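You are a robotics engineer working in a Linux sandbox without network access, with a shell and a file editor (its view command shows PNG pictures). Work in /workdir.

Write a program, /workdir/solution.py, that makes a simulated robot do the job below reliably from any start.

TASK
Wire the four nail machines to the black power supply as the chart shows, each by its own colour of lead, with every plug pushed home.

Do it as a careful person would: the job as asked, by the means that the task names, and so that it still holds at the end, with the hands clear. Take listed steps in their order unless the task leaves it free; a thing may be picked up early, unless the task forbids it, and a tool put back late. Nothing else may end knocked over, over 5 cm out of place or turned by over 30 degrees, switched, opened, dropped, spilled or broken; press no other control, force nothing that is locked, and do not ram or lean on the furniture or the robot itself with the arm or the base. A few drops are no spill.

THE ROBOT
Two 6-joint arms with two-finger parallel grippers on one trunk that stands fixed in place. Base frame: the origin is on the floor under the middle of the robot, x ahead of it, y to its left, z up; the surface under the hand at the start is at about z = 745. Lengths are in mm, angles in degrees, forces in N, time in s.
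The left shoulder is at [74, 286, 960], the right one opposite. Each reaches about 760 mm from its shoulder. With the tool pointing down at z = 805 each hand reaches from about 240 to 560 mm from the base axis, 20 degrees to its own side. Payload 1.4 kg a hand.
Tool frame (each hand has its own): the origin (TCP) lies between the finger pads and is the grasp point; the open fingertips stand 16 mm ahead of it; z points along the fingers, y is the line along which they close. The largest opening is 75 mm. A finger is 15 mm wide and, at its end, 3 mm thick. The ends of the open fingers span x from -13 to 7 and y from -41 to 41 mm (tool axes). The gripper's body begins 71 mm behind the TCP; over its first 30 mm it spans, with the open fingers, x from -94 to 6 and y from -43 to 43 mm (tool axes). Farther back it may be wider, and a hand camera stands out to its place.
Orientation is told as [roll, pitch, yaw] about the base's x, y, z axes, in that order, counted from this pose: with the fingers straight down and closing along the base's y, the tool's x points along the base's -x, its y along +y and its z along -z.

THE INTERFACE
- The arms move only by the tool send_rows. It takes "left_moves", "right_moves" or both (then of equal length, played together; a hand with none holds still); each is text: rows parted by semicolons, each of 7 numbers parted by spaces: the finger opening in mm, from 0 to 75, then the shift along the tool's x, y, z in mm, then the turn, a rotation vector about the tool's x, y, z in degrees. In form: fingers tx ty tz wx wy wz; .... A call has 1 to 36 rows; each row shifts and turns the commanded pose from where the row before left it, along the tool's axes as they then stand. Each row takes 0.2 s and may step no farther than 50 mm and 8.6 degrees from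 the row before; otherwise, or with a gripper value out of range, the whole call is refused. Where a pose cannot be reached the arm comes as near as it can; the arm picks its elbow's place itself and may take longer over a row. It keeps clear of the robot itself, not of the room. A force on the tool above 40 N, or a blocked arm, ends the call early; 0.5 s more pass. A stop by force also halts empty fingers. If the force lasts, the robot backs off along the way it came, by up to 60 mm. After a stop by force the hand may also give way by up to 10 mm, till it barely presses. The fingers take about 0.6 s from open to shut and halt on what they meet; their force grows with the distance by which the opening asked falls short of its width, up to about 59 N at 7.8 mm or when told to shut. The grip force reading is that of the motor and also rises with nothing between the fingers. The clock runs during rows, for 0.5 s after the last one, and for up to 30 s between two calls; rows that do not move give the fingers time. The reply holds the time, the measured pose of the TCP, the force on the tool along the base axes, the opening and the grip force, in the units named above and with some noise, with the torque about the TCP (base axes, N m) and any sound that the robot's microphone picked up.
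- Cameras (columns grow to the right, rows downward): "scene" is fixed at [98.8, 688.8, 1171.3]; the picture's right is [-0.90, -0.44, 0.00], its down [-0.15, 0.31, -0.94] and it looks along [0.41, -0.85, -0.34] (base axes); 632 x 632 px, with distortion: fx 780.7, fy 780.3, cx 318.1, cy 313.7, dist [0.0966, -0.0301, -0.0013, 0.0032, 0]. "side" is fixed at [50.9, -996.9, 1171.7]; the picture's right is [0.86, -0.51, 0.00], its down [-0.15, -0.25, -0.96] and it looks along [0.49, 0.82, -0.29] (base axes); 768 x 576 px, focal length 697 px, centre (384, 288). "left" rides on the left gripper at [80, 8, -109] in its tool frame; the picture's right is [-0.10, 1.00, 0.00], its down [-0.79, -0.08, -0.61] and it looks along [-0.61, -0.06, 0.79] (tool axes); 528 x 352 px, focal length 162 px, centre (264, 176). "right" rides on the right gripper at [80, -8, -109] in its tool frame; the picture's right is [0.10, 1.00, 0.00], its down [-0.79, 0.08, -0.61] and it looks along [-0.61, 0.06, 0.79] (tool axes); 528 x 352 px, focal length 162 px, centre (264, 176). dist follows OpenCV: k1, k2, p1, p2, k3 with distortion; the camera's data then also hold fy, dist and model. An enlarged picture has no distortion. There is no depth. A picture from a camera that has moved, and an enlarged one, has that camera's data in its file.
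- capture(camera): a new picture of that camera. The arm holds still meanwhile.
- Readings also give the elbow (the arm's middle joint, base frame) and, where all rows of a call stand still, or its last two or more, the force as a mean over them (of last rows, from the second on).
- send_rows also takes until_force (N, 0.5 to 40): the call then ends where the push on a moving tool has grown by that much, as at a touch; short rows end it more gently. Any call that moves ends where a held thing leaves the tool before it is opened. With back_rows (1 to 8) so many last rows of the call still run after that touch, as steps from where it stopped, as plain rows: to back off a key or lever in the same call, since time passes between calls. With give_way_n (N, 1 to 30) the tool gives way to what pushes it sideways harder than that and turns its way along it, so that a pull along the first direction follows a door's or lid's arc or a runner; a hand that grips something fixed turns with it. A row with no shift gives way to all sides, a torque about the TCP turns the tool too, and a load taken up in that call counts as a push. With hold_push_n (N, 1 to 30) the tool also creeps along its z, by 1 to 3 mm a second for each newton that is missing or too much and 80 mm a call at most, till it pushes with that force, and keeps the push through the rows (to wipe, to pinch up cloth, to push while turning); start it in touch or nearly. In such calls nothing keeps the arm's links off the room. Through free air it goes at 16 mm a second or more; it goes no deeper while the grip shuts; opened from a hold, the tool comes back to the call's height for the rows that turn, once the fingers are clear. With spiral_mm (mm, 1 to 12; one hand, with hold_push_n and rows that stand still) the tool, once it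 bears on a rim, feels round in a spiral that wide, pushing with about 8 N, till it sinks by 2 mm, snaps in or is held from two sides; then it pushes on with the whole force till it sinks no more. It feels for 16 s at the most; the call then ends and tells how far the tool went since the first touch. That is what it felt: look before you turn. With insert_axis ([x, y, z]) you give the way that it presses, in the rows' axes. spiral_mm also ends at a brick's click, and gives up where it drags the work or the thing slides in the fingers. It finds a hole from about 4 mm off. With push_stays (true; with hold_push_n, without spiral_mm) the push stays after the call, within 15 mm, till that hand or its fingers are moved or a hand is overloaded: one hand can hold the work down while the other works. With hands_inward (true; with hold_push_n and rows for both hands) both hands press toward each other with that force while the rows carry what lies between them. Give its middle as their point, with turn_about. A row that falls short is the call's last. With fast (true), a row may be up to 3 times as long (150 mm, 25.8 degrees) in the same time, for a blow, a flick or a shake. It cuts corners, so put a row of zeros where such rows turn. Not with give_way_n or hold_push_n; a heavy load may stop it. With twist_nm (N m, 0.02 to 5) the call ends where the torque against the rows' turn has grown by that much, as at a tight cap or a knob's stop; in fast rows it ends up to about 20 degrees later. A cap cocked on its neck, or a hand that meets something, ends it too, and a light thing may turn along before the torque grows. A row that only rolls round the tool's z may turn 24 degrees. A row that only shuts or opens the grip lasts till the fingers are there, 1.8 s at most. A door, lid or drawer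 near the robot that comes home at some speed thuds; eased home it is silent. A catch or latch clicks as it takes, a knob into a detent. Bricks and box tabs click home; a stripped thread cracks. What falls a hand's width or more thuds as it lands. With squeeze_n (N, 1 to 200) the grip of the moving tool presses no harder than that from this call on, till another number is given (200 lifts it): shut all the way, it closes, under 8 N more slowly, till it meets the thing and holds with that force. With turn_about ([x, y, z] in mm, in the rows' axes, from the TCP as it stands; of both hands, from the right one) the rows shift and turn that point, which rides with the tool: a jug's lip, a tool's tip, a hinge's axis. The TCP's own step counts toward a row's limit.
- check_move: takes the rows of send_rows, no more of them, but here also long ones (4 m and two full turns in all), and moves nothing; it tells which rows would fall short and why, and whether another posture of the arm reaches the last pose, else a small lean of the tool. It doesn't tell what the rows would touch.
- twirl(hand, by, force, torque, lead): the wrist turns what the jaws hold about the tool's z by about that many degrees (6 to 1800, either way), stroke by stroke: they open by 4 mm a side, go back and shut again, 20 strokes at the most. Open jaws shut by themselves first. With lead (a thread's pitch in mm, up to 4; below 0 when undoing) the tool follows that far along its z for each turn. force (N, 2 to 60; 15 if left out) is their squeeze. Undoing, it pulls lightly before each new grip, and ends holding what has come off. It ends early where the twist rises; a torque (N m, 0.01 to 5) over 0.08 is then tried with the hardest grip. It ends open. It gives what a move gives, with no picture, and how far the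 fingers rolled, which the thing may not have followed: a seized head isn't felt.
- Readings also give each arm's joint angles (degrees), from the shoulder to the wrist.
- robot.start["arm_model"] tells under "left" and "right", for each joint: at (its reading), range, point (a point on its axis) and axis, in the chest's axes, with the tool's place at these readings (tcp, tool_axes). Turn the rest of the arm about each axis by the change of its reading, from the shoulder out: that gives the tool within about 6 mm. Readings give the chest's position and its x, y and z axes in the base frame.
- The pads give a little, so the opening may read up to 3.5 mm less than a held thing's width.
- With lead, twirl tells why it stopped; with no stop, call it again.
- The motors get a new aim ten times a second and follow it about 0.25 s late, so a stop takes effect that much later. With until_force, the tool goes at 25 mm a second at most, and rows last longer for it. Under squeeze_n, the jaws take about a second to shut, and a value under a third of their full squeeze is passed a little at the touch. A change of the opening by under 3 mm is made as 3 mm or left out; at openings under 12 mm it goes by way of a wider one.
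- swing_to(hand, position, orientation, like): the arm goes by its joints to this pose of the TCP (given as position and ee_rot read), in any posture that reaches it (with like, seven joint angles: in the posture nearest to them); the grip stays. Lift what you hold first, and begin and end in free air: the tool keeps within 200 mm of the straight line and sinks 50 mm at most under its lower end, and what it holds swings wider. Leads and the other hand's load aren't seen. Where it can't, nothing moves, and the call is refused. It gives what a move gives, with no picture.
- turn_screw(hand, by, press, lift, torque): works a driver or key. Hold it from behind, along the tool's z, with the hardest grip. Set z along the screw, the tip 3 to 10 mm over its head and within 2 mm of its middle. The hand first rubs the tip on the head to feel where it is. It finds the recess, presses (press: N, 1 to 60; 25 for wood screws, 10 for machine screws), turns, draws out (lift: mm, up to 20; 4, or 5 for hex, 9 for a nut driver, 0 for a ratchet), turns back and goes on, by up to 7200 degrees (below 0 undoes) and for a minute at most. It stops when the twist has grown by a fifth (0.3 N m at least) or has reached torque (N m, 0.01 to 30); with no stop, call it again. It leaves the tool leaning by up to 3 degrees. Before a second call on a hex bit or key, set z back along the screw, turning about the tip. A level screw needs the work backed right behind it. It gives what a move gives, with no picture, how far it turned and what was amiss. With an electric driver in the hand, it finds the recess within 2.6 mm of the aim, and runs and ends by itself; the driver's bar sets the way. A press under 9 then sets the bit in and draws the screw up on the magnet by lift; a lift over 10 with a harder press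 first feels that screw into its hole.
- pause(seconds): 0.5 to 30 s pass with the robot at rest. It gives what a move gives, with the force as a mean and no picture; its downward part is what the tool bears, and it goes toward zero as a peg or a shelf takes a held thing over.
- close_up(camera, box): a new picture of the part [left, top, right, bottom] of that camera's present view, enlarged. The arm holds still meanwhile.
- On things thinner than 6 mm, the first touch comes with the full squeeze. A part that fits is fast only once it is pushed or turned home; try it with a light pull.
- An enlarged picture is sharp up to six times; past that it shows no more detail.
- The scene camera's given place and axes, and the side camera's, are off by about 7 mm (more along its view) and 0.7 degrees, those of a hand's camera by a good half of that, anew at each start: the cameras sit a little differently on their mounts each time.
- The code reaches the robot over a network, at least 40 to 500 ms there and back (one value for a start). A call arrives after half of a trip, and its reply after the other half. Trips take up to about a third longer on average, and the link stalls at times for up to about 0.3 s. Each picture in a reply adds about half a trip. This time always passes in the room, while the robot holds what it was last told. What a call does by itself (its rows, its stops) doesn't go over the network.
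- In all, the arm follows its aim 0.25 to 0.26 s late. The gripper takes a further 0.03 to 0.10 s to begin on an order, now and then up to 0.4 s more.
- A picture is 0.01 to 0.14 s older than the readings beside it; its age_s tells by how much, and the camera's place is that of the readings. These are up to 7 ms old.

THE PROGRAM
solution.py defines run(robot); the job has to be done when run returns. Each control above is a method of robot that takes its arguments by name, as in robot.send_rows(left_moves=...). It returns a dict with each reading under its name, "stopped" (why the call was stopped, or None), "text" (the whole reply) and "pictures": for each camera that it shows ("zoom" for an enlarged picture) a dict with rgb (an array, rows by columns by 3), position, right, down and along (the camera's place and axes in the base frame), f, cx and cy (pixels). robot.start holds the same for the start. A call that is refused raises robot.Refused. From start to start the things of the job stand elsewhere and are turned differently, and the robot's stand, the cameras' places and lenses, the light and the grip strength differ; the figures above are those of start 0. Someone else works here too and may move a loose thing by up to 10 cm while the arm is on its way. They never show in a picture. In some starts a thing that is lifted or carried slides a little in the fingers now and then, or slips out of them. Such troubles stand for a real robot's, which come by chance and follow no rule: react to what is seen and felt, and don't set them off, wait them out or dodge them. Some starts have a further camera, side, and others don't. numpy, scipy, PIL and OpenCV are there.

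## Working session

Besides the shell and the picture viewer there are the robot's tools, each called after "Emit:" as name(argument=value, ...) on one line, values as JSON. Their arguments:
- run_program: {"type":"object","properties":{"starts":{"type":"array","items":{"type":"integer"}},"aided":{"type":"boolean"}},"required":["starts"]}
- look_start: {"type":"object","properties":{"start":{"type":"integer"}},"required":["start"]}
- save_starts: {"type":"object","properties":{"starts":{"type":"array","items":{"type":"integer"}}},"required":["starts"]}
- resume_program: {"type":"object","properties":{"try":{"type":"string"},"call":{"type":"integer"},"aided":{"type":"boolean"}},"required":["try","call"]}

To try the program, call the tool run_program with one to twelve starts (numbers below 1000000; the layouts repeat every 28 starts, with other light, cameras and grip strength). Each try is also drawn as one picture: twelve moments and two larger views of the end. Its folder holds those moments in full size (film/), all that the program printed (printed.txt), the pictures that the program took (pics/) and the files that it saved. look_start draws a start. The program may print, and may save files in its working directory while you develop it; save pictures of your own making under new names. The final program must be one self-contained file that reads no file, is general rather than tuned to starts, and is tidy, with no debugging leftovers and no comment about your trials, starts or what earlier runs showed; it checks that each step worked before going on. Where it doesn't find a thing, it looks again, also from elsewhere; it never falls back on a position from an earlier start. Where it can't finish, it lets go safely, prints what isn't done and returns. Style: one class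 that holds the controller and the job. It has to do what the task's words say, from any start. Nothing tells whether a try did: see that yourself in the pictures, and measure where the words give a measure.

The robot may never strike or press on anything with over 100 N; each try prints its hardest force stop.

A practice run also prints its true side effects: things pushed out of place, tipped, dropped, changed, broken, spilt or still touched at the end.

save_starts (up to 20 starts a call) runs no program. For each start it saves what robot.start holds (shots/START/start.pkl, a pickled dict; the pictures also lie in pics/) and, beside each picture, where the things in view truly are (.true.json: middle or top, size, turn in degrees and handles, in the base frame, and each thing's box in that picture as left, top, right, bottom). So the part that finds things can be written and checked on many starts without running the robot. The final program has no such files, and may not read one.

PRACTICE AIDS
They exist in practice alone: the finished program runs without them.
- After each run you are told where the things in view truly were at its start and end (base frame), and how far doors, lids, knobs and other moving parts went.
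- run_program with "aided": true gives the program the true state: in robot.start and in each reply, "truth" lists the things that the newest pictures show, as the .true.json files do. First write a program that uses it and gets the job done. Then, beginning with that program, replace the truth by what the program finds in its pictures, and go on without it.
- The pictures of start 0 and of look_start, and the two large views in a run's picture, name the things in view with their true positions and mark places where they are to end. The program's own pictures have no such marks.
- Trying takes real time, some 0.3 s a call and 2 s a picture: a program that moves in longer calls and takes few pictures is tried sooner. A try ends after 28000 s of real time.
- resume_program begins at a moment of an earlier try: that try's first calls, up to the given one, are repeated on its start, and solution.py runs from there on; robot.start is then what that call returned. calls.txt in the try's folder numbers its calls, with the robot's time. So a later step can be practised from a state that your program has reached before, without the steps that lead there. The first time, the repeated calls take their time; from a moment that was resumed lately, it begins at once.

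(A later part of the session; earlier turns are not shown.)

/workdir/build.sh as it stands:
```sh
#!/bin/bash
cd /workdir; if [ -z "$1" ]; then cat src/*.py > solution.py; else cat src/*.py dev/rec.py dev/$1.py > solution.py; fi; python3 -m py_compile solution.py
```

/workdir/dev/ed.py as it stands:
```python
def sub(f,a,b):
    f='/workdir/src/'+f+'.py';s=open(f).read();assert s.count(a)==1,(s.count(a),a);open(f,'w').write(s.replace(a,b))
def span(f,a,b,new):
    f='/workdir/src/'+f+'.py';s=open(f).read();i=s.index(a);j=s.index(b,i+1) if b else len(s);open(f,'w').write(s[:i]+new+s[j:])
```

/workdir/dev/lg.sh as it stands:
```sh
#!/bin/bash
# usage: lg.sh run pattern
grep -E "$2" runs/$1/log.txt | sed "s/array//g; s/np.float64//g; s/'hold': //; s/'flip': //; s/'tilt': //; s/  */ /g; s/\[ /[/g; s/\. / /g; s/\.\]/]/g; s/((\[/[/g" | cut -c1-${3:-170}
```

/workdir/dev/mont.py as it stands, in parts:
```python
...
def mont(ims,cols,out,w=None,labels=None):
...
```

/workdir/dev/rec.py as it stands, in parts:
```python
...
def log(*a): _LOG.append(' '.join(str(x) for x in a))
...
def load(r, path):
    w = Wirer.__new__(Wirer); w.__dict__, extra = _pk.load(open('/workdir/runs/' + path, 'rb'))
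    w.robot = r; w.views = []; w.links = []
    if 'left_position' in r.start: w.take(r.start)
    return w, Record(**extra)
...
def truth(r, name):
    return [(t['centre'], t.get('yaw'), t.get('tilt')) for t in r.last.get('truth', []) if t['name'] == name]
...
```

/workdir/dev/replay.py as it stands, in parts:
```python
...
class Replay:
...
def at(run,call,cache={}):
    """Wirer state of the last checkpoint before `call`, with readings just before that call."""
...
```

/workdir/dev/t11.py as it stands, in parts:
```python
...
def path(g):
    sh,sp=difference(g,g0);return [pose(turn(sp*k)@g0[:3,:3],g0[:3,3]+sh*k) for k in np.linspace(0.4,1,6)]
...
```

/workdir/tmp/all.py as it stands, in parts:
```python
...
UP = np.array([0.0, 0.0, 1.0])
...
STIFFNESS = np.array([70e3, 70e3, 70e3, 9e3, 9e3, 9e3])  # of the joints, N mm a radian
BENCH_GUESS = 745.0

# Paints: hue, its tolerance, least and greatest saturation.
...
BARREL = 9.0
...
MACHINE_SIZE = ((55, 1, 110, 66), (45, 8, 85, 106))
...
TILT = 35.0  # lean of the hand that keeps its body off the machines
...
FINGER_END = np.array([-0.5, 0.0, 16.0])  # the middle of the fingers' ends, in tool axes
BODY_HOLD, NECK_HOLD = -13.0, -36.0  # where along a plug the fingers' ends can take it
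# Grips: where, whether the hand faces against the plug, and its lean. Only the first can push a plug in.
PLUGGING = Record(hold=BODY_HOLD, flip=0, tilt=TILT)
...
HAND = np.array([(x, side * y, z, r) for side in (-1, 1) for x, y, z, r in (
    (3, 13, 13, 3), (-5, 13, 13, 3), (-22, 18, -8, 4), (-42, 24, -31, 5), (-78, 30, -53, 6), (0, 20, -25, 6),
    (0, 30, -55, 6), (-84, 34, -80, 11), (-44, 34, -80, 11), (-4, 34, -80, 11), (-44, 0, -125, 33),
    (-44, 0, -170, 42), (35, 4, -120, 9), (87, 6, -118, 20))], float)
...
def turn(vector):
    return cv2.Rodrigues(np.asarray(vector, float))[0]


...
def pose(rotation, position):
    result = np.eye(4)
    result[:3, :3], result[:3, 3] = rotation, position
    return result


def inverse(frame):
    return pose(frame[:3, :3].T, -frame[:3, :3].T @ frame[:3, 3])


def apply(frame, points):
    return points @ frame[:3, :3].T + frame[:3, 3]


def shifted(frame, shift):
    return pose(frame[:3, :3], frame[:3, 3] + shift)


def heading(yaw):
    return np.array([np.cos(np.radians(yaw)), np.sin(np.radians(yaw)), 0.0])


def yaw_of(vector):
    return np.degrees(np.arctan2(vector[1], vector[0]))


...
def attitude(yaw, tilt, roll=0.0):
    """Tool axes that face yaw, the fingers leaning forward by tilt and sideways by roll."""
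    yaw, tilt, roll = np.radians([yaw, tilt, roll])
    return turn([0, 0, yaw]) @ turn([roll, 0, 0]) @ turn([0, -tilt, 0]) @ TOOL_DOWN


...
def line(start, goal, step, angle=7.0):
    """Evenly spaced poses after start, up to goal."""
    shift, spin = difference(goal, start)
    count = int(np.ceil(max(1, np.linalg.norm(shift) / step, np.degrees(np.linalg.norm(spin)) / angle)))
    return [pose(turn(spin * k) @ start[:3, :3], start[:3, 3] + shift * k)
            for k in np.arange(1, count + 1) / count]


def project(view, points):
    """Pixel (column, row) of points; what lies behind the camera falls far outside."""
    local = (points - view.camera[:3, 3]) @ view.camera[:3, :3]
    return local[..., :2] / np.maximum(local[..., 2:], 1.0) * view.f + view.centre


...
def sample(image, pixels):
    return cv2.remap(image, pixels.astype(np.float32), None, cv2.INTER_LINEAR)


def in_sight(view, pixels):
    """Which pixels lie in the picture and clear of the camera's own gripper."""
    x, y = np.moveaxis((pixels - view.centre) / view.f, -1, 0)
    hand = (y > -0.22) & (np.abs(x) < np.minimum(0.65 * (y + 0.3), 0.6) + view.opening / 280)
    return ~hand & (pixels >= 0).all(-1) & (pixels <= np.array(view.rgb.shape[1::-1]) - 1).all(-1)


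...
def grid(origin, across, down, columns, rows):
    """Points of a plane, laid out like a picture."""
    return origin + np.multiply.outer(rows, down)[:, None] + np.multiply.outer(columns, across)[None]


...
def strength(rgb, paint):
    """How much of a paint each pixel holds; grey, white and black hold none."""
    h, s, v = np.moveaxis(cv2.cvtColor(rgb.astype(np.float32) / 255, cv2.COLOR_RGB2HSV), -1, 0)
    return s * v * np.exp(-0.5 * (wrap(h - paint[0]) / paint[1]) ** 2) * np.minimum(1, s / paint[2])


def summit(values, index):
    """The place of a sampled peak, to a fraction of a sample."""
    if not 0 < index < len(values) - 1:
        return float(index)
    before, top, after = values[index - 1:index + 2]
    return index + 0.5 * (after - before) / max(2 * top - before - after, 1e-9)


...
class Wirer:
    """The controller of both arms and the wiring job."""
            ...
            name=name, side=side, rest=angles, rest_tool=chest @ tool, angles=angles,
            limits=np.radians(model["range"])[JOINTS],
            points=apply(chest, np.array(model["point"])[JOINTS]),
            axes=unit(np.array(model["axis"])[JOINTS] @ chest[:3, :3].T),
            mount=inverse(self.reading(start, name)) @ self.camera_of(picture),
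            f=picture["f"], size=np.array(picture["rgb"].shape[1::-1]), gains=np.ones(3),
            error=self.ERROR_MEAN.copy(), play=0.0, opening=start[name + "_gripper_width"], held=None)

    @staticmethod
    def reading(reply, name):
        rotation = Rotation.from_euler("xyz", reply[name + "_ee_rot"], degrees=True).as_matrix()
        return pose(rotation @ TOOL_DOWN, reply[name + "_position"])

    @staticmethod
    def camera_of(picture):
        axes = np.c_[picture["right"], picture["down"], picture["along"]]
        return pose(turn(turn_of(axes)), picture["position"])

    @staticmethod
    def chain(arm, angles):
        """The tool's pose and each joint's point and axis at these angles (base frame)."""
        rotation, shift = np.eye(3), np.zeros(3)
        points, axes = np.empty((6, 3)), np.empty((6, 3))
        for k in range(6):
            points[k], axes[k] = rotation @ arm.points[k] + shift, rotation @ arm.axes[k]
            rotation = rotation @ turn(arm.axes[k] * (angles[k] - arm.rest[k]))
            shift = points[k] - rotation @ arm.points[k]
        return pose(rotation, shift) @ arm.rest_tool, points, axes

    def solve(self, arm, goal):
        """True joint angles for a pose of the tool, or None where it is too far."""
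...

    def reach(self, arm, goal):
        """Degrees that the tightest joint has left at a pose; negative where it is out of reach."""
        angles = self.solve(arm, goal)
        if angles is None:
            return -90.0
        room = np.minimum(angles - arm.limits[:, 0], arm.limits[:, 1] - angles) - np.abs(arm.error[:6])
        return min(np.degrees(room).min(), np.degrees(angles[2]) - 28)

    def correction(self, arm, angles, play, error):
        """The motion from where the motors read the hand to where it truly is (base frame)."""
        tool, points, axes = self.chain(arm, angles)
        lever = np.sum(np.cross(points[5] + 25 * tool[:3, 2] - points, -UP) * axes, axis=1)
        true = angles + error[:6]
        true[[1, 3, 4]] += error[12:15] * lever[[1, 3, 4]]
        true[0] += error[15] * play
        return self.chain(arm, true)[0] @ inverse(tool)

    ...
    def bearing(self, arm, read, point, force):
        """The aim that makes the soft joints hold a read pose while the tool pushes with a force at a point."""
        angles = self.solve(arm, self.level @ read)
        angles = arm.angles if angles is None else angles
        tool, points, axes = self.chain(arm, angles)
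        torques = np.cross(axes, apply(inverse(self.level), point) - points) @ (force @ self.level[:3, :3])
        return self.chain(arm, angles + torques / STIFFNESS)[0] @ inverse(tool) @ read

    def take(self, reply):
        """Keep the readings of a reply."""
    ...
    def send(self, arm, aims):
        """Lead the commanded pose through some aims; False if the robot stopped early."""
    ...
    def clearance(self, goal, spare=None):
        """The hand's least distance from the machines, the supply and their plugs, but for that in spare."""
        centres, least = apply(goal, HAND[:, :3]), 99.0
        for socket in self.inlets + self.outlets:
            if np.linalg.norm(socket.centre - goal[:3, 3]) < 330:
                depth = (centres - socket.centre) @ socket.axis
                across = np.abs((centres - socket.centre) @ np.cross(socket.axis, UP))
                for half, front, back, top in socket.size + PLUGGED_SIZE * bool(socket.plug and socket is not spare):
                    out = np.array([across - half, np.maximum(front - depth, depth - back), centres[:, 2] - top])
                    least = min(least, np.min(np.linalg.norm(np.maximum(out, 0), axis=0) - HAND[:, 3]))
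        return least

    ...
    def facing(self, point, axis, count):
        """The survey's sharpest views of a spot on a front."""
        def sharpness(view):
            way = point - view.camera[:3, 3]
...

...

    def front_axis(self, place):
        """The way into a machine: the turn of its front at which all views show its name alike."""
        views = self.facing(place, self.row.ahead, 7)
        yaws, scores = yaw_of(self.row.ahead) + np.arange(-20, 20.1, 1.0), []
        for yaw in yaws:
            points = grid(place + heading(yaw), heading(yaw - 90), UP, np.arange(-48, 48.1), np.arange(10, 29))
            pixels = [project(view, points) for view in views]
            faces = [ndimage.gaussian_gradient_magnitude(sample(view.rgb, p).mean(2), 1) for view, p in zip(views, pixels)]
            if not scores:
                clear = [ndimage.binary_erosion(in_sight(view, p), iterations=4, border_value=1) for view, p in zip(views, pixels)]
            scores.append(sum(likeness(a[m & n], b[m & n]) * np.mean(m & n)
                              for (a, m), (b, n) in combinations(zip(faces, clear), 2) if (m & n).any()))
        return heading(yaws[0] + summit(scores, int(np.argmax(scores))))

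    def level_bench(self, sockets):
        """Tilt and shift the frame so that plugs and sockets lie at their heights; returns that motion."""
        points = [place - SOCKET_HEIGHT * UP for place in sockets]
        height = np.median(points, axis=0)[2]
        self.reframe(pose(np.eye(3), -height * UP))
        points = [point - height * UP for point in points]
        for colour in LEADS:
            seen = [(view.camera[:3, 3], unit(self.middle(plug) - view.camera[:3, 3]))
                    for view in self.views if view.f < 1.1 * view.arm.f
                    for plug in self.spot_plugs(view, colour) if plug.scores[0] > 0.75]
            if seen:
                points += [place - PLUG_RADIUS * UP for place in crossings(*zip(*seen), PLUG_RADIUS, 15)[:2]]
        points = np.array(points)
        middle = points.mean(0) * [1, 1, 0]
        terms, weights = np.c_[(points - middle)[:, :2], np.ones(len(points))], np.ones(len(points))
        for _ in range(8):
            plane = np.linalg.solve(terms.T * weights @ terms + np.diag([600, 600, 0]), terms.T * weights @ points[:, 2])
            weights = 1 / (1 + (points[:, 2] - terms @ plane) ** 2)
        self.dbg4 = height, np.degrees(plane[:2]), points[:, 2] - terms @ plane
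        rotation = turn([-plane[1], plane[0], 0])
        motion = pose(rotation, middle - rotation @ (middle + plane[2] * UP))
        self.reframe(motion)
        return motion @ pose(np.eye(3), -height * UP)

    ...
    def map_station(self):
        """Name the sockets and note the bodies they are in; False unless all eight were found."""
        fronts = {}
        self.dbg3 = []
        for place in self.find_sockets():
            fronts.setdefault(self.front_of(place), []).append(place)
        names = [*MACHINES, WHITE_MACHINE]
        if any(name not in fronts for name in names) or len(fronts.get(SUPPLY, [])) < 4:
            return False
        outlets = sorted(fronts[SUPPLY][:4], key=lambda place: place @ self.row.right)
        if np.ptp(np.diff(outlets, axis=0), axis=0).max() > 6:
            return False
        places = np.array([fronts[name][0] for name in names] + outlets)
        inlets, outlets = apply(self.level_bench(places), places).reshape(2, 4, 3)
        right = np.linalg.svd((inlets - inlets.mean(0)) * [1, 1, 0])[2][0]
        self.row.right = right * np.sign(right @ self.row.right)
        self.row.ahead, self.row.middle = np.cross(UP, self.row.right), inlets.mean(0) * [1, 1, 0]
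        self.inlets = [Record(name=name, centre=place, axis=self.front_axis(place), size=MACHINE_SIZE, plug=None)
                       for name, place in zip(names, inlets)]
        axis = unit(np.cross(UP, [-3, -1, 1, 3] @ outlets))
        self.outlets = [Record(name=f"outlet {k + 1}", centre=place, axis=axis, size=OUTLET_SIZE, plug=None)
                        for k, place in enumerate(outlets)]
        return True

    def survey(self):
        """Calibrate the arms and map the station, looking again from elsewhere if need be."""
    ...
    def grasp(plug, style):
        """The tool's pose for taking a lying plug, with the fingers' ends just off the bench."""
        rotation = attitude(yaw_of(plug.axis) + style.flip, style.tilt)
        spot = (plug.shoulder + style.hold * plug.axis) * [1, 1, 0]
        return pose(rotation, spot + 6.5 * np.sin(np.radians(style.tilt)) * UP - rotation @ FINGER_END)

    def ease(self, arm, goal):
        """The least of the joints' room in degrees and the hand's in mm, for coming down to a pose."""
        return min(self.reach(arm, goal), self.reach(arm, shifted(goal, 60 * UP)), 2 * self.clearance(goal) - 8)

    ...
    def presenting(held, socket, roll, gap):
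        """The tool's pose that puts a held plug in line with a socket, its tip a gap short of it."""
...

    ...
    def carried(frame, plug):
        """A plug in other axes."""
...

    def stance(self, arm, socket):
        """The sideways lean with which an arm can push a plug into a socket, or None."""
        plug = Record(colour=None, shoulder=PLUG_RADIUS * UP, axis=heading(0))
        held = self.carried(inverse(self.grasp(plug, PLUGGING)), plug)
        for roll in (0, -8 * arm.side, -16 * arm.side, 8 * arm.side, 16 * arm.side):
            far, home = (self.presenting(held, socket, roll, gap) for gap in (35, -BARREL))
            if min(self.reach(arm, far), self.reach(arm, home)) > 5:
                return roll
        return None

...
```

View /workdir/tmp/m.png

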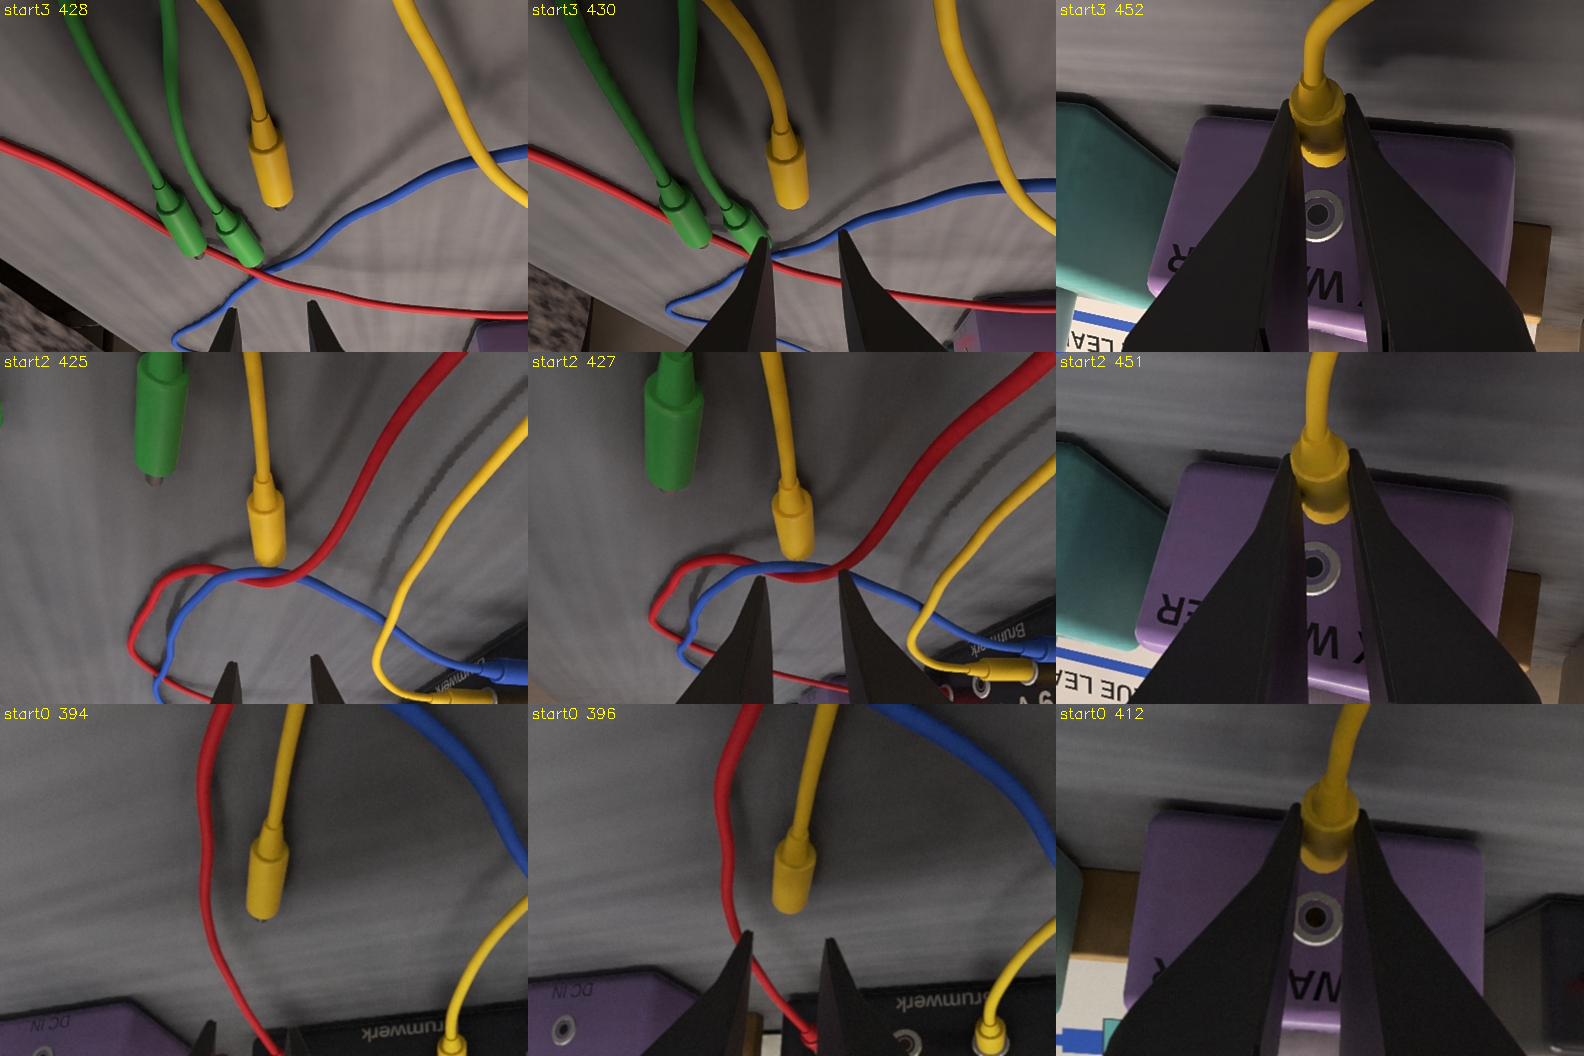

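```bash
cd /workdir && ls runs/013_start3/ck* | tr '\n' ' '; python3 - <<'E'
import pickle
s,c=pickle.load(open('/workdir/runs/013_start3/rec.pkl','rb'))
for k,p in s['pictures'].items(): print(k,p['position'],p['along'])
E
cat >> dev/rec.py <<'E'
def state_at(r, run, call):
    """state of a recorded run just after `call` (aims rebuilt from the rows)"""
    import glob, re
    n = max(c for c in (int(re.findall(r'ck_(\d+)', f)[0]) for f in glob.glob(f'/workdir/runs/{run}/ck_[0-9]*.pkl')) if c <= call)
    w, _ = load(r, f'{run}/ck_{n}.pkl')
    for nm, k, c in _pk.load(open(f'/workdir/runs/{run}/rec.pkl', 'rb'))[1][n:call]:
        if nm == 'send_rows':
            w.take(c); a = w.arms['right_moves' in k]
            for row in k[a.name + '_moves'].split(';'):
                v = np.array(row.split(), float); a.opening = v[0]; a.aim = a.aim @ pose(turn(np.radians(v[4:])), v[1:4])
            if c['stopped'] or 'out of reach' in c['text']: a.aim = a.read
    return w
def fixed(r, w, cam, P, half=45):
    p = _pk.load(open('/workdir/runs/' + w.run + '/rec.pkl', 'rb'))[0]['pictures'][cam]
    d = apply(inverse(w.level), P) - p['position']; u = p['cx'] + p['f'] * (d @ p['right']) / (d @ p['along']); v = p['cy'] + p['f'] * (d @ p['down']) / (d @ p['along'])
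    r.close_up(camera=cam, box=[int(u - half), int(v - half), int(u + half), int(v + half)])
E
cat > dev/y.py <<'E'
def main(r):
    w = state_at(r, '013_start3', 477); w.run = '013_start3'
    L = w.arms[0]; s = w.inlets[1]; left = np.cross(UP, s.axis)
    rest = shifted(L.aim, 5 * s.axis); c = apply(inverse(w.level), s.centre)
    def push(f, spin=np.zeros(3), tag=''):
        R = turn(np.radians(spin)); g = pose(R, c - R @ c) @ rest
        w.send(L, line(L.aim, w.bearing(L, g, s.centre, f), 12))
        print(tag, f, spin, L.read[:3, 3], r.last['left_ee_rot'], L.force, w.heard, [t[0] for t in truth(r, 'yellow plug')[:1] + truth(r, 'wax warmer')])
    for f in (3, 7, 11, 14): push(f * s.axis)
    fixed(r, w, 'scene', s.centre + 30 * UP)
    try: fixed(r, w, 'side', s.centre + 30 * UP)
    except KeyError: pass
    for f in (5 * left, -5 * left, 5 * UP, -5 * UP): push(15 * s.axis + f)
    for sp in (5 * UP, -5 * UP, 5 * left, -5 * left): push(15 * s.axis, sp)
E
./build.sh y
```

```text
runs/013_start3/ck_130.pkl runs/013_start3/ck_175.pkl runs/013_start3/ck_205.pkl runs/013_start3/ck_260.pkl runs/013_start3/ck_312.pkl runs/013_start3/ck_344.pkl runs/013_start3/ck_388.pkl runs/013_start3/ck_416.pkl runs/013_start3/ck_488.pkl runs/013_start3/ck_542.pkl runs/013_start3/ck_595.pkl runs/013_start3/ck_79.pkl scene [-113.2 -768.2 1394.7] [ 0.5135  0.6674 -0.5393]
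right [ 211.9 -171.8 1099.2] [ 0.6087  0.0623 -0.7909]
left [ 232.4  125.  1099. ] [ 0.6138 -0.0523 -0.7877]
side [ -43.6  725.7 1172.7] [ 0.4629 -0.829  -0.3139]
```

Emit:
resume_program(try="013_start3", call=477, aided=true)

```text
start 3: the program ran to its end; ended at 817 s after 14 calls; force stops 0; side effects: yellow lead a is still touched; picture: runs/015_start3/film.png
truly, at the start (base frame, mm): red lead middle [412.0, -304.0, 747.0]; red plug middle [384.0, -151.0, 751.0], turned -155.0 degrees; red plug middle [424.0, -132.0, 751.0], turned 28.0 degrees; green lead middle [364.0, 139.0, 747.0]; green plug middle [266.0, -1.0, 751.0], turned 126.0 degrees; green plug middle [306.0, -21.0, 751.0], turned 150.0 degrees; yellow lead middle [376.0, 191.0, 749.0]; yellow plug middle [348.0, 33.0, 751.0], turned -3.0 degrees; yellow plug middle [388.0, 20.0, 751.0], turned 155.0 degrees; blue lead middle [233.0, -360.0, 739.0]; blue plug middle [262.0, -193.0, 751.0], turned -19.0 degrees; blue plug middle [304.0, -207.0, 751.0], turned -19.0 degrees; dust fan middle [489.0, 175.0, 779.0], turned -88.0 degrees; wax warmer middle [503.0, -215.0, 796.0], turned -88.0 degrees; nail drill middle [484.0, 325.0, 791.0], turned -88.0 degrees; brush cleaner middle [508.0, -365.0, 797.0], turned -88.0 degrees
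truly, at the end (base frame, mm): red lead middle [339.0, 81.0, 759.0]; red plug middle [424.0, 322.0, 779.0], turned -84.0 degrees; red plug middle [500.0, -84.0, 779.0], turned 87.0 degrees; green lead middle [363.0, 146.0, 747.0]; green plug middle [310.0, -2.0, 751.0], turned 57.0 degrees; green plug middle [330.0, -22.0, 751.0], turned 180.0 degrees; yellow lead middle [348.0, -25.0, 760.0]; yellow plug middle [441.0, -218.0, 778.0], turned 96.0 degrees; yellow plug middle [496.0, 1.0, 779.0], turned -86.0 degrees; blue lead middle [342.0, -155.0, 756.0]; blue plug middle [495.0, 42.0, 779.0], turned -86.0 degrees; blue plug middle [447.0, -365.0, 779.0], turned 83.0 degrees; wax warmer middle [504.0, -219.0, 796.0], turned -88.0 degrees; brush cleaner middle [507.0, -365.0, 797.0], turned -89.0 degrees; power supply middle [621.0, -16.0, 779.0], turned -88.0 degrees; wiring chart middle [696.0, -348.0, 878.0], turned -88.0 degrees
 [ 2.95 -0.53  0.  ] [0. 0. 0.] [ 436.4 -202.5  788.9] [-18.7, -29.5, 1.9] [-14.5  12.9   2.1]  [[436.0, -214.0, 779.0], [503.0, -215.0, 796.0]]
 [ 6.89 -1.25  0.  ] [0. 0. 0.] [ 442.7 -203.2  789.9] [-19.3, -30.2, 2.8] [-13.5   9.    0.9]  [[440.0, -214.0, 779.0], [504.0, -216.0, 796.0]]
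 [10.82 -1.96  0.  ] [0. 0. 0.] [ 446.  -204.9  789.9] [-20.8, -30.6, 4.3] [ -2.9 -12.7  -1. ]  [[441.0, -217.0, 778.0], [504.0, -218.0, 796.0]]
 [13.78 -2.5   0.  ] [0. 0. 0.] [ 446.8 -204.5  788.9] [-21.0, -30.8, 4.6] [-24.6  12.1  -1.3]  [[441.0, -217.0, 778.0], [504.0, -218.0, 796.0]]
 [15.65  2.24  0.  ] [0. 0. 0.] [ 448.9 -202.5  788. ] [-20.3, -30.8, 4.4] [-24.6   7.4   2. ]  [[441.0, -217.0, 778.0], [504.0, -218.0, 796.0]]
 [13.87 -7.59  0.  ] [0. 0. 0.] [ 445.8 -206.9  789.8] [-21.2, -30.5, 4.8] [-24.1  20.1   1.2]  [[441.0, -217.0, 778.0], [504.0, -218.0, 796.0]]
 [14.76 -2.67  5.  ] [0. 0. 0.] [ 449.  -205.5  791. ] [-21.3, -30.7, 5.1] [-23.4   9.6  -3.7]  [[441.0, -217.0, 778.0], [504.0, -218.0, 796.0]]
 [14.76 -2.67 -5.  ] [0. 0. 0.] [ 446.9 -203.9  787.2] [-20.7, -30.8, 4.6] [-20.6   7.6   6.7]  [[441.0, -217.0, 778.0], [504.0, -218.0, 796.0]]
 [14.76 -2.67  0.  ] [0. 0. 5.] [ 447.4 -207.3  788.8] [-21.2, -30.4, 9.5] [-21.7  10.5  -0.7]  [[441.0, -219.0, 778.0], [504.0, -219.0, 796.0]]
 [14.76 -2.67  0.  ] [-0. -0. -5.] [ 449.3 -205.9  790.3] [-21.6, -30.6, 3.1] [ -6.1 -14.8  -0.7]  [[441.0, -218.0, 778.0], [504.0, -219.0, 796.0]]
 [14.76 -2.67  0.  ] [ 0.89  4.92 -0.  ] [ 446.4 -202.4  786.1] [-18.7, -26.9, 3.4] [-16.4   1.   -1.3]  [[441.0, -218.0, 778.0], [504.0, -219.0, 796.0]]
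 [14.76 -2.67  0.  ] [-0.89 -4.92  0.  ] [ 455. -216.  806.] [-29.5, -36.6, 10.1] [-11.6  -4.1   1.3]  [[441.0, -218.0, 778.0], [504.0, -219.0, 796.0]]
```

```bash
cd /workdir && export OMP_NUM_THREADS=1 OPENBLAS_NUM_THREADS=1 && cat > dev/sv.py <<'E'
from replay import *
# cache the survey state of runs
for run in sys.argv[1:]:
    r=Replay('runs/'+run);w=Wirer(r);print(run,w.survey(),[round(yaw_of(s.axis),1) for s in w.inlets+w.outlets[:1]],yaw_of(w.row.ahead))
    w.robot=None;pickle.dump(w.__dict__,open(f'tmp/sv_{run}.pkl','wb'))
E
(python3 dev/sv.py 013_start0 013_start1 & python3 dev/sv.py 013_start2 013_start3; wait)
cat > dev/t12.py <<'E'
from replay import *
w=Wirer.__new__(Wirer);w.__dict__=pickle.load(open(f'tmp/sv_{sys.argv[1]}.pkl','rb'))
I=[];L=[]
for s in w.inlets:
    for v in w.facing(s.centre,w.row.ahead,7):
        P=grid(s.centre+w.row.ahead,w.row.right,-UP,np.arange(-70,70,.5),np.arange(-45,45,.5));px=project(v,P)
        I.append((sample(v.rgb,px)*(0.5+0.5*in_sight(v,px))[...,None]).astype(np.uint8)[...,::-1].copy());L.append('%d %d'%(v.f,yaw_of(s.centre-v.camera[:3,3])))
mont(I,7,'tmp/m.png',225,L)
E
python3 dev/t12.py 013_start3
```

```text
013_start0 True [np.float64(1.5), np.float64(4.6), np.float64(3.2), np.float64(2.9), np.float64(2.5)] 2.3318909634002987
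013_start1 True [np.float64(49.5), np.float64(51.0), np.float64(49.0), np.float64(49.9), np.float64(48.5)] 48.61025490209725
013_start2 True [np.float64(1.1), np.float64(-7.2), np.float64(3.9), np.float64(1.9), np.float64(2.2)] 1.9975961707122794
013_start3 True [np.float64(-0.5), np.float64(-10.3), np.float64(-3.4), np.float64(0.5), np.float64(2.0)] 2.0092212954769897
```

View /workdir/tmp/m.png

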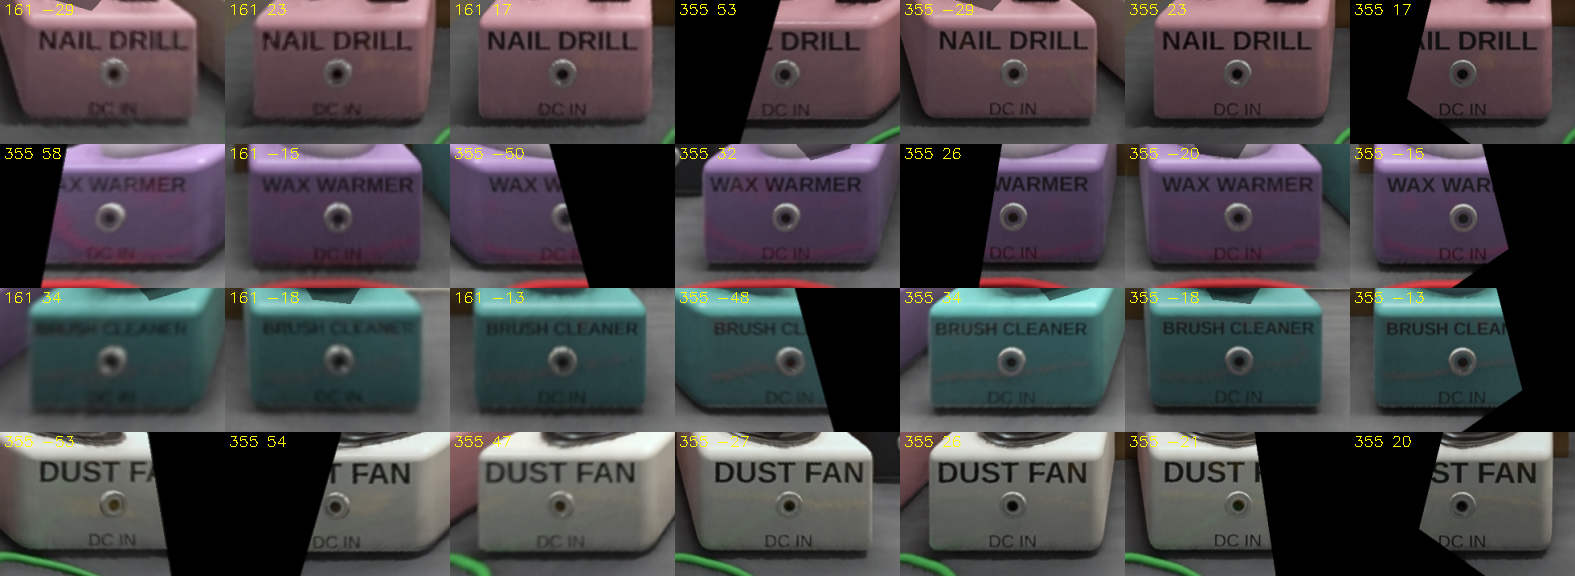

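```bash
cd /workdir && export OMP_NUM_THREADS=1 OPENBLAS_NUM_THREADS=1 && python3 - <<'E'
import sys;sys.path.insert(0,'dev')
from ed import *
span('20_survey','    def front_axis','    def level_bench','''    @staticmethod
    def front_axis(views, place, guess):
        """The way into a machine: the turn of its front at which its foot and its writing come out level."""
        yaws, total = yaw_of(guess) + np.arange(-35, 35.1), 0
        for view in views:
            scores = []
            for yaw in yaws:
                pixels = project(view, grid(place, heading(yaw - 90), UP, np.arange(-45, 46), np.arange(-40, 29)))
                clear = in_sight(view, pixels)
                steps = np.diff(np.log(sample(view.rgb, pixels) + 20.0), axis=0) * (clear[1:] & clear[:-1])[..., None]
                scores.append(np.sum(steps.mean(1) ** 2))
            total = total + np.array(scores)
        return heading(yaws[0] + summit(total, total.argmax()))

''')
sub('20_survey','''Record(name=name, centre=place, axis=self.front_axis(place), size=MACHINE_SIZE, plug=None)
''','''Record(name=name, centre=place, size=MACHINE_SIZE, plug=None,
                              axis=self.front_axis(self.facing(place, self.row.ahead, 6), place, self.row.ahead))
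''')
E
cat > dev/t13.py <<'E'
from replay import *
for f in sorted(glob.glob('tmp/sv_*.pkl')):
  w=Wirer.__new__(Wirer);w.__dict__=pickle.load(open(f,'rb'))
  y=yaw_of(w.row.ahead)
  for s in w.inlets:
    vs=w.facing(s.centre,w.row.ahead,6)
    print(f[7:-4],s.name[:4],round(yaw_of(w.front_axis(vs,s.centre,w.row.ahead))-y,1),np.array([yaw_of(w.front_axis([v],s.centre,w.row.ahead))-y for v in vs]).round(1))
E
python3 dev/t13.py
```

```text
013_start0 nail -0.1 [-0.2 -0.2 -0.  -0.1 -0.1  0.2]
013_start0 wax  0.1 [-0.  -0.2  0.2  0.1  0.2 -0. ]
013_start0 brus 0.1 [-0.  -0.   0.   0.2  0.1  0.1]
013_start0 dust 0.0 [ 0.1 -0.   0.5  0.   0.2 -0. ]
013_start1 nail -0.1 [-0.2  0.1 -0.1 -0.1 -0.1 -0.1]
013_start1 wax  0.1 [ 0.2  0.2 -0.   0.1  0.1  0.1]
013_start1 brus 0.1 [0.1 0.2 0.1 0.  0.  0.2]
013_start1 dust -0.1 [-0.  -0.1 -0.1  0.1 -0.1 -0.8]
013_start2 nail 0.0 [ 0.   0.  -0.1  0.1 -0.1  0. ]
013_start2 wax  -0.0 [-0.1 -0.2 -0.  -0.  -0.1  0.1]
013_start2 brus -0.1 [-0.1 -0.  -0.  -0.1 -0.1 -0.1]
013_start2 dust 0.1 [0.1 0.1 0.1 0.1 0.1 0.1]
013_start3 nail -0.0 [-0.2 -0.   0.  -0.  -0.  -0.3]
013_start3 wax  0.1 [ 0.1 -0.2  0.1  0.2  0.1  0.1]
013_start3 brus 0.0 [-0.1  0.1 -0.   0.1 -0.  -0. ]
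013_start3 dust -0.0 [ 0.1  0.1 -0.1 -0.   0.  -0.2]
```

```bash
cd /workdir && export OMP_NUM_THREADS=1 OPENBLAS_NUM_THREADS=1 && for k in 012_start0 012_start2; do echo $k; dev/lg.sh $k "press|seated" 90 | awk '{printf "%s | ", $1" "$2" "$3" "$4" "$5} /seated/{print ""}'; done; python3 - <<'E'
import pickle,glob,collections
for run in sorted(glob.glob('/workdir/runs/01[23]*')):
    s,c=pickle.load(open(run+'/rec.pkl','rb'))
    print(run[-10:],[(i+1,r['heard']) for i,(n,k,r) in enumerate(c) if r.get('heard')])
E
```

```text
012_start0
113 press 3 3.2 [-4.83 | 114 press 7 5.6 [-1.1 | 115 press 11 7.2 [1.83 | 116 press 14 7.6 [3.24 | 117 press 16 12.0 snap | 122 seated brush cleaner [-0.12 | 
160 press 3 2.4 [-5.66 | 161 press 7 4.1 [-2.56 | 162 press 11 5.6 [0.19 | 163 press 14 9.7 snap | 168 seated outlet 1 [-1.08 | 
210 press 3 3.0 [-4.96 | 211 press 7 6.0 [-0.64 | 212 press 11 7.3 [1.9 | 213 press 14 12.0 snap | 218 seated outlet 3 [5.56 | 
306 press 3 1.3 [-6.72 | 307 press 7 4.7 [-1.98 | 308 press 11 8.7 snap | 313 seated outlet 4 [-1.64 | 
597 press 3 1.0 [-7.01 | 598 press 7 4.5 [-2.19 | 599 press 11 5.8 [0.43 | 600 press 14 9.3 snap | 605 seated wax warmer [1.72 | 
012_start2
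112 press 3 3.9 [-4.07 | 113 press 7 5.4 [-1.27 | 114 press 11 7.5 [2.1 | 115 press 14 11.1 snap | 120 seated outlet 1 [-1.22 | 
166 press 3 2.1 [-5.86 | 167 press 7 7.3 [0.64 | 168 press 11 9.3 [3.95 | 169 press 14 9.9 [5.48 | 170 press 16 10.4 [6.69 | 171 press 18 10.7 [7.62 | 172 press 20 12.9 [10.54 | 173 press 21.5 13.4 [11.5 | 283 press 3 3.5 [-4.56 | 284 press 7 6.2 [-0.54 | 285 press 11 10.3 snap | 290 seated brush cleaner [-0.63 | 
012_start0 [(117, 'snap'), (163, 'snap'), (213, 'snap'), (308, 'snap'), (600, 'snap')]
012_start2 [(115, 'snap'), (285, 'snap')]
012_start3 [(241, 'snap'), (280, 'snap'), (326, 'snap'), (373, 'snap'), (475, 'snap'), (526, 'snap'), (637, 'snap'), (889, 'snap')]
013_start0 [(126, 'snap'), (172, 'snap'), (215, 'snap'), (297, 'snap'), (344, 'snap'), (432, 'snap'), (485, 'snap'), (533, 'snap')]
013_start1 [(117, 'snap'), (191, 'snap'), (262, 'snap'), (579, 'snap'), (639, 'snap'), (768, 'snap')]
013_start2 [(122, 'snap'), (182, 'snap'), (232, 'snap'), (278, 'thud'), (328, 'snap'), (384, 'snap'), (519, 'snap'), (570, 'snap')]
013_start3 [(127, 'snap'), (172, 'snap'), (257, 'snap'), (309, 'snap'), (385, 'snap'), (539, 'snap'), (592, 'snap')]
```

```bash
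cd /workdir && export OMP_NUM_THREADS=1 OPENBLAS_NUM_THREADS=1 && python3 - <<'E'
import sys;sys.path.insert(0,'dev')
from ed import *
sub('00_head','np.minimum(1, s / paint[2])','np.minimum(1, s / (1.4 * paint[2])) ** 2')
span('00_head','# Grips: where','ORDER =','''# Grips: where, whether the hand faces against the plug, and its leans. Only the first can push a plug in.
PLUGGING = Record(hold=BODY_HOLD, flip=0, tilt=TILT, roll=0)
GRIPS = [PLUGGING] + [Record(hold=hold, flip=flip, tilt=tilt, roll=roll) for (hold, tilt, roll), flip in product((
    (BODY_HOLD, 25, 0), (BODY_HOLD, 5, 0), (NECK_HOLD, 25, 0), (NECK_HOLD, 5, 0),
    (BODY_HOLD, 8, 18), (BODY_HOLD, 8, -18)), (0, 180))]
''')
sub('00_head','''BENCH_GUESS = 745.0
''','''MOUNT = (146, 416, 833, 893)  # the slab that carries the arms: its front, half its width, bottom and top
BENCH_GUESS = 745.0
''')
sub('00_head','''def project(view''','''def hand_gap(*beyond):
    """The hand's distance from a block, from how far its balls lie beyond the block in each direction."""
    return np.min(np.linalg.norm(np.maximum(beyond, 0), axis=0) - HAND[:, 3])


def project(view''')
span('10_arm','    def reach(','    def correction','''    def reach(self, arm, goal):
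        """What is left at a pose, in degrees of the tightest joint or mm from the mount; negative if out of reach."""
        angles = self.solve(arm, goal)
        if angles is None:
            return -90.0
        room = np.minimum(angles - arm.limits[:, 0], arm.limits[:, 1] - angles) - np.abs(arm.error[:6])
        x, y, z = apply(self.chain(arm, angles - arm.error[:6])[0], HAND[:, :3]).T
        gap = hand_gap(x - MOUNT[0], np.abs(y) - MOUNT[1], np.maximum(MOUNT[2] - z, z - MOUNT[3]))
        return min(np.degrees(room).min(), np.degrees(angles[2]) - 28, gap - 10)

''')
sub('10_arm','''                    out = np.array([across - half, np.maximum(front - depth, depth - back), centres[:, 2] - top])
                    least = min(least, np.min(np.linalg.norm(np.maximum(out, 0), axis=0) - HAND[:, 3]))
''','''                    gap = hand_gap(across - half, np.maximum(front - depth, depth - back), centres[:, 2] - top)
                    least = min(least, gap)
''')
span('40_plan','        rotation = attitude(yaw_of(plug.axis)','    def ease','''        rotation = turn(np.radians(style.roll) * plug.axis) @ attitude(yaw_of(plug.axis) + style.flip, style.tilt)
        spot = (plug.shoulder + style.hold * plug.axis) * [1, 1, 0]
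        return pose(rotation, spot + (np.abs(rotation[2, :2]) @ [6.5, 8]) * UP - rotation @ FINGER_END)

''')
sub('40_plan','for gap in (35, -BARREL))','for gap in (20, -BARREL))')
E
ls shots | tr '\n' ' '; python3 -c "
import json;d=json.load(open('/workdir/shots/5/pics/000_scene.true.json'));print(str(d)[:900])"
cat > dev/t14.py <<'E'
from replay import *
w=at('013_start1',780);L=w.arms[0]
print([(s.name,w.stance(L,s)) for s in w.inlets+w.outlets])
p=Record(shoulder=np.array([209,408,6.]),axis=heading(-50),colour='green')
for g in GRIPS: print(vars(g),round(w.ease(L,w.grasp(p,g)),1))
held=w.carried(inverse(w.grasp(p,PLUGGING)),p)
for roll in (0,8,16,-8,-16): print([round(w.reach(L,w.presenting(held,w.inlets[3],roll,g))) for g in (10,20,28,36)])
E
python3 dev/t14.py
```

```text
0 1 10 11 12 13 14 15 16 17 18 19 2 20 21 22 23 24 25 26 27 28 29 3 30 31 32 33 34 35 36 37 38 39 4 5 6 7 8 9 {'time_s': 0.0, 'things': [{'name': 'red lead', 'centre': [386.0, -214.0, 748.0], 'corners': [[450.0, -83.0, 751.0], [412.0, -66.0, 751.0], [321.0, -332.0, 752.0], [349.0, -342.0, 749.0]], 'top_z': 752.0, 'box': [250, 372, 305, 497]}, {'name': 'red plug', 'centre': [414.0, -45.0, 751.0], 'size': [12.0, 12.0, 48.0], 'yaw': 173.0, 'tilt': 90, 'foot_top_z': [744.0, 758.0], 'box': [269, 356, 278, 373]}, {'name': 'red plug', 'centre': [454.0, -61.0, 751.0], 'size': [12.0, 12.0, 48.0], 'yaw': 169.0, 'tilt': 90, 'foot_top_z': [744.0, 758.0], 'box': [295, 358, 304, 375]}, {'name': 'green lead', 'centre': [322.0, 368.0, 748.0], 'corners': [[340.0, 501.0, 747.0], [312.0, 500.0, 747.0], [295.0, 222.0, 752.0], [340.0, 221.0, 751.0]], 'top_z': 752.0, 'box': [165, 232, 205, 294]}, {'name': 'green plug', 'centre': [294.0, 201.0, 751.0], 'size': [12.0, 12.0, 48.0], 'yaw': -121.0, 'tilt': 89, 'foot_top_z
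[('nail drill', 0), ('wax warmer', 0), ('brush cleaner', -16), ('dust fan', -16), ('outlet 1', 0), ('outlet 2', 0), ('outlet 3', 0), ('outlet 4', 0)]
{'hold': -13.0, 'flip': 0, 'tilt': 35.0, 'roll': 0} -0.2
{'hold': -13.0, 'flip': 0, 'tilt': 25, 'roll': 0} -5.3
{'hold': -13.0, 'flip': 180, 'tilt': 25, 'roll': 0} -3.2
{'hold': -13.0, 'flip': 0, 'tilt': 5, 'roll': 0} 11.6
{'hold': -13.0, 'flip': 180, 'tilt': 5, 'roll': 0} -5.7
{'hold': -36.0, 'flip': 0, 'tilt': 25, 'roll': 0} -2.8
{'hold': -36.0, 'flip': 180, 'tilt': 25, 'roll': 0} 0.9
{'hold': -36.0, 'flip': 0, 'tilt': 5, 'roll': 0} -2.7
{'hold': -36.0, 'flip': 180, 'tilt': 5, 'roll': 0} 0.4
{'hold': -13.0, 'flip': 0, 'tilt': 8, 'roll': 18} -14.2
{'hold': -13.0, 'flip': 180, 'tilt': 8, 'roll': 18} -30.1
{'hold': -13.0, 'flip': 0, 'tilt': 8, 'roll': -18} 31.6
{'hold': -13.0, 'flip': 180, 'tilt': 8, 'roll': -18} 28.2
[13, 3, -5, -13]
[13, 3, -5, -13]
[12, 2, -6, -14]
[14, 4, -3, -10]
[17, 8, 1, -5]
```

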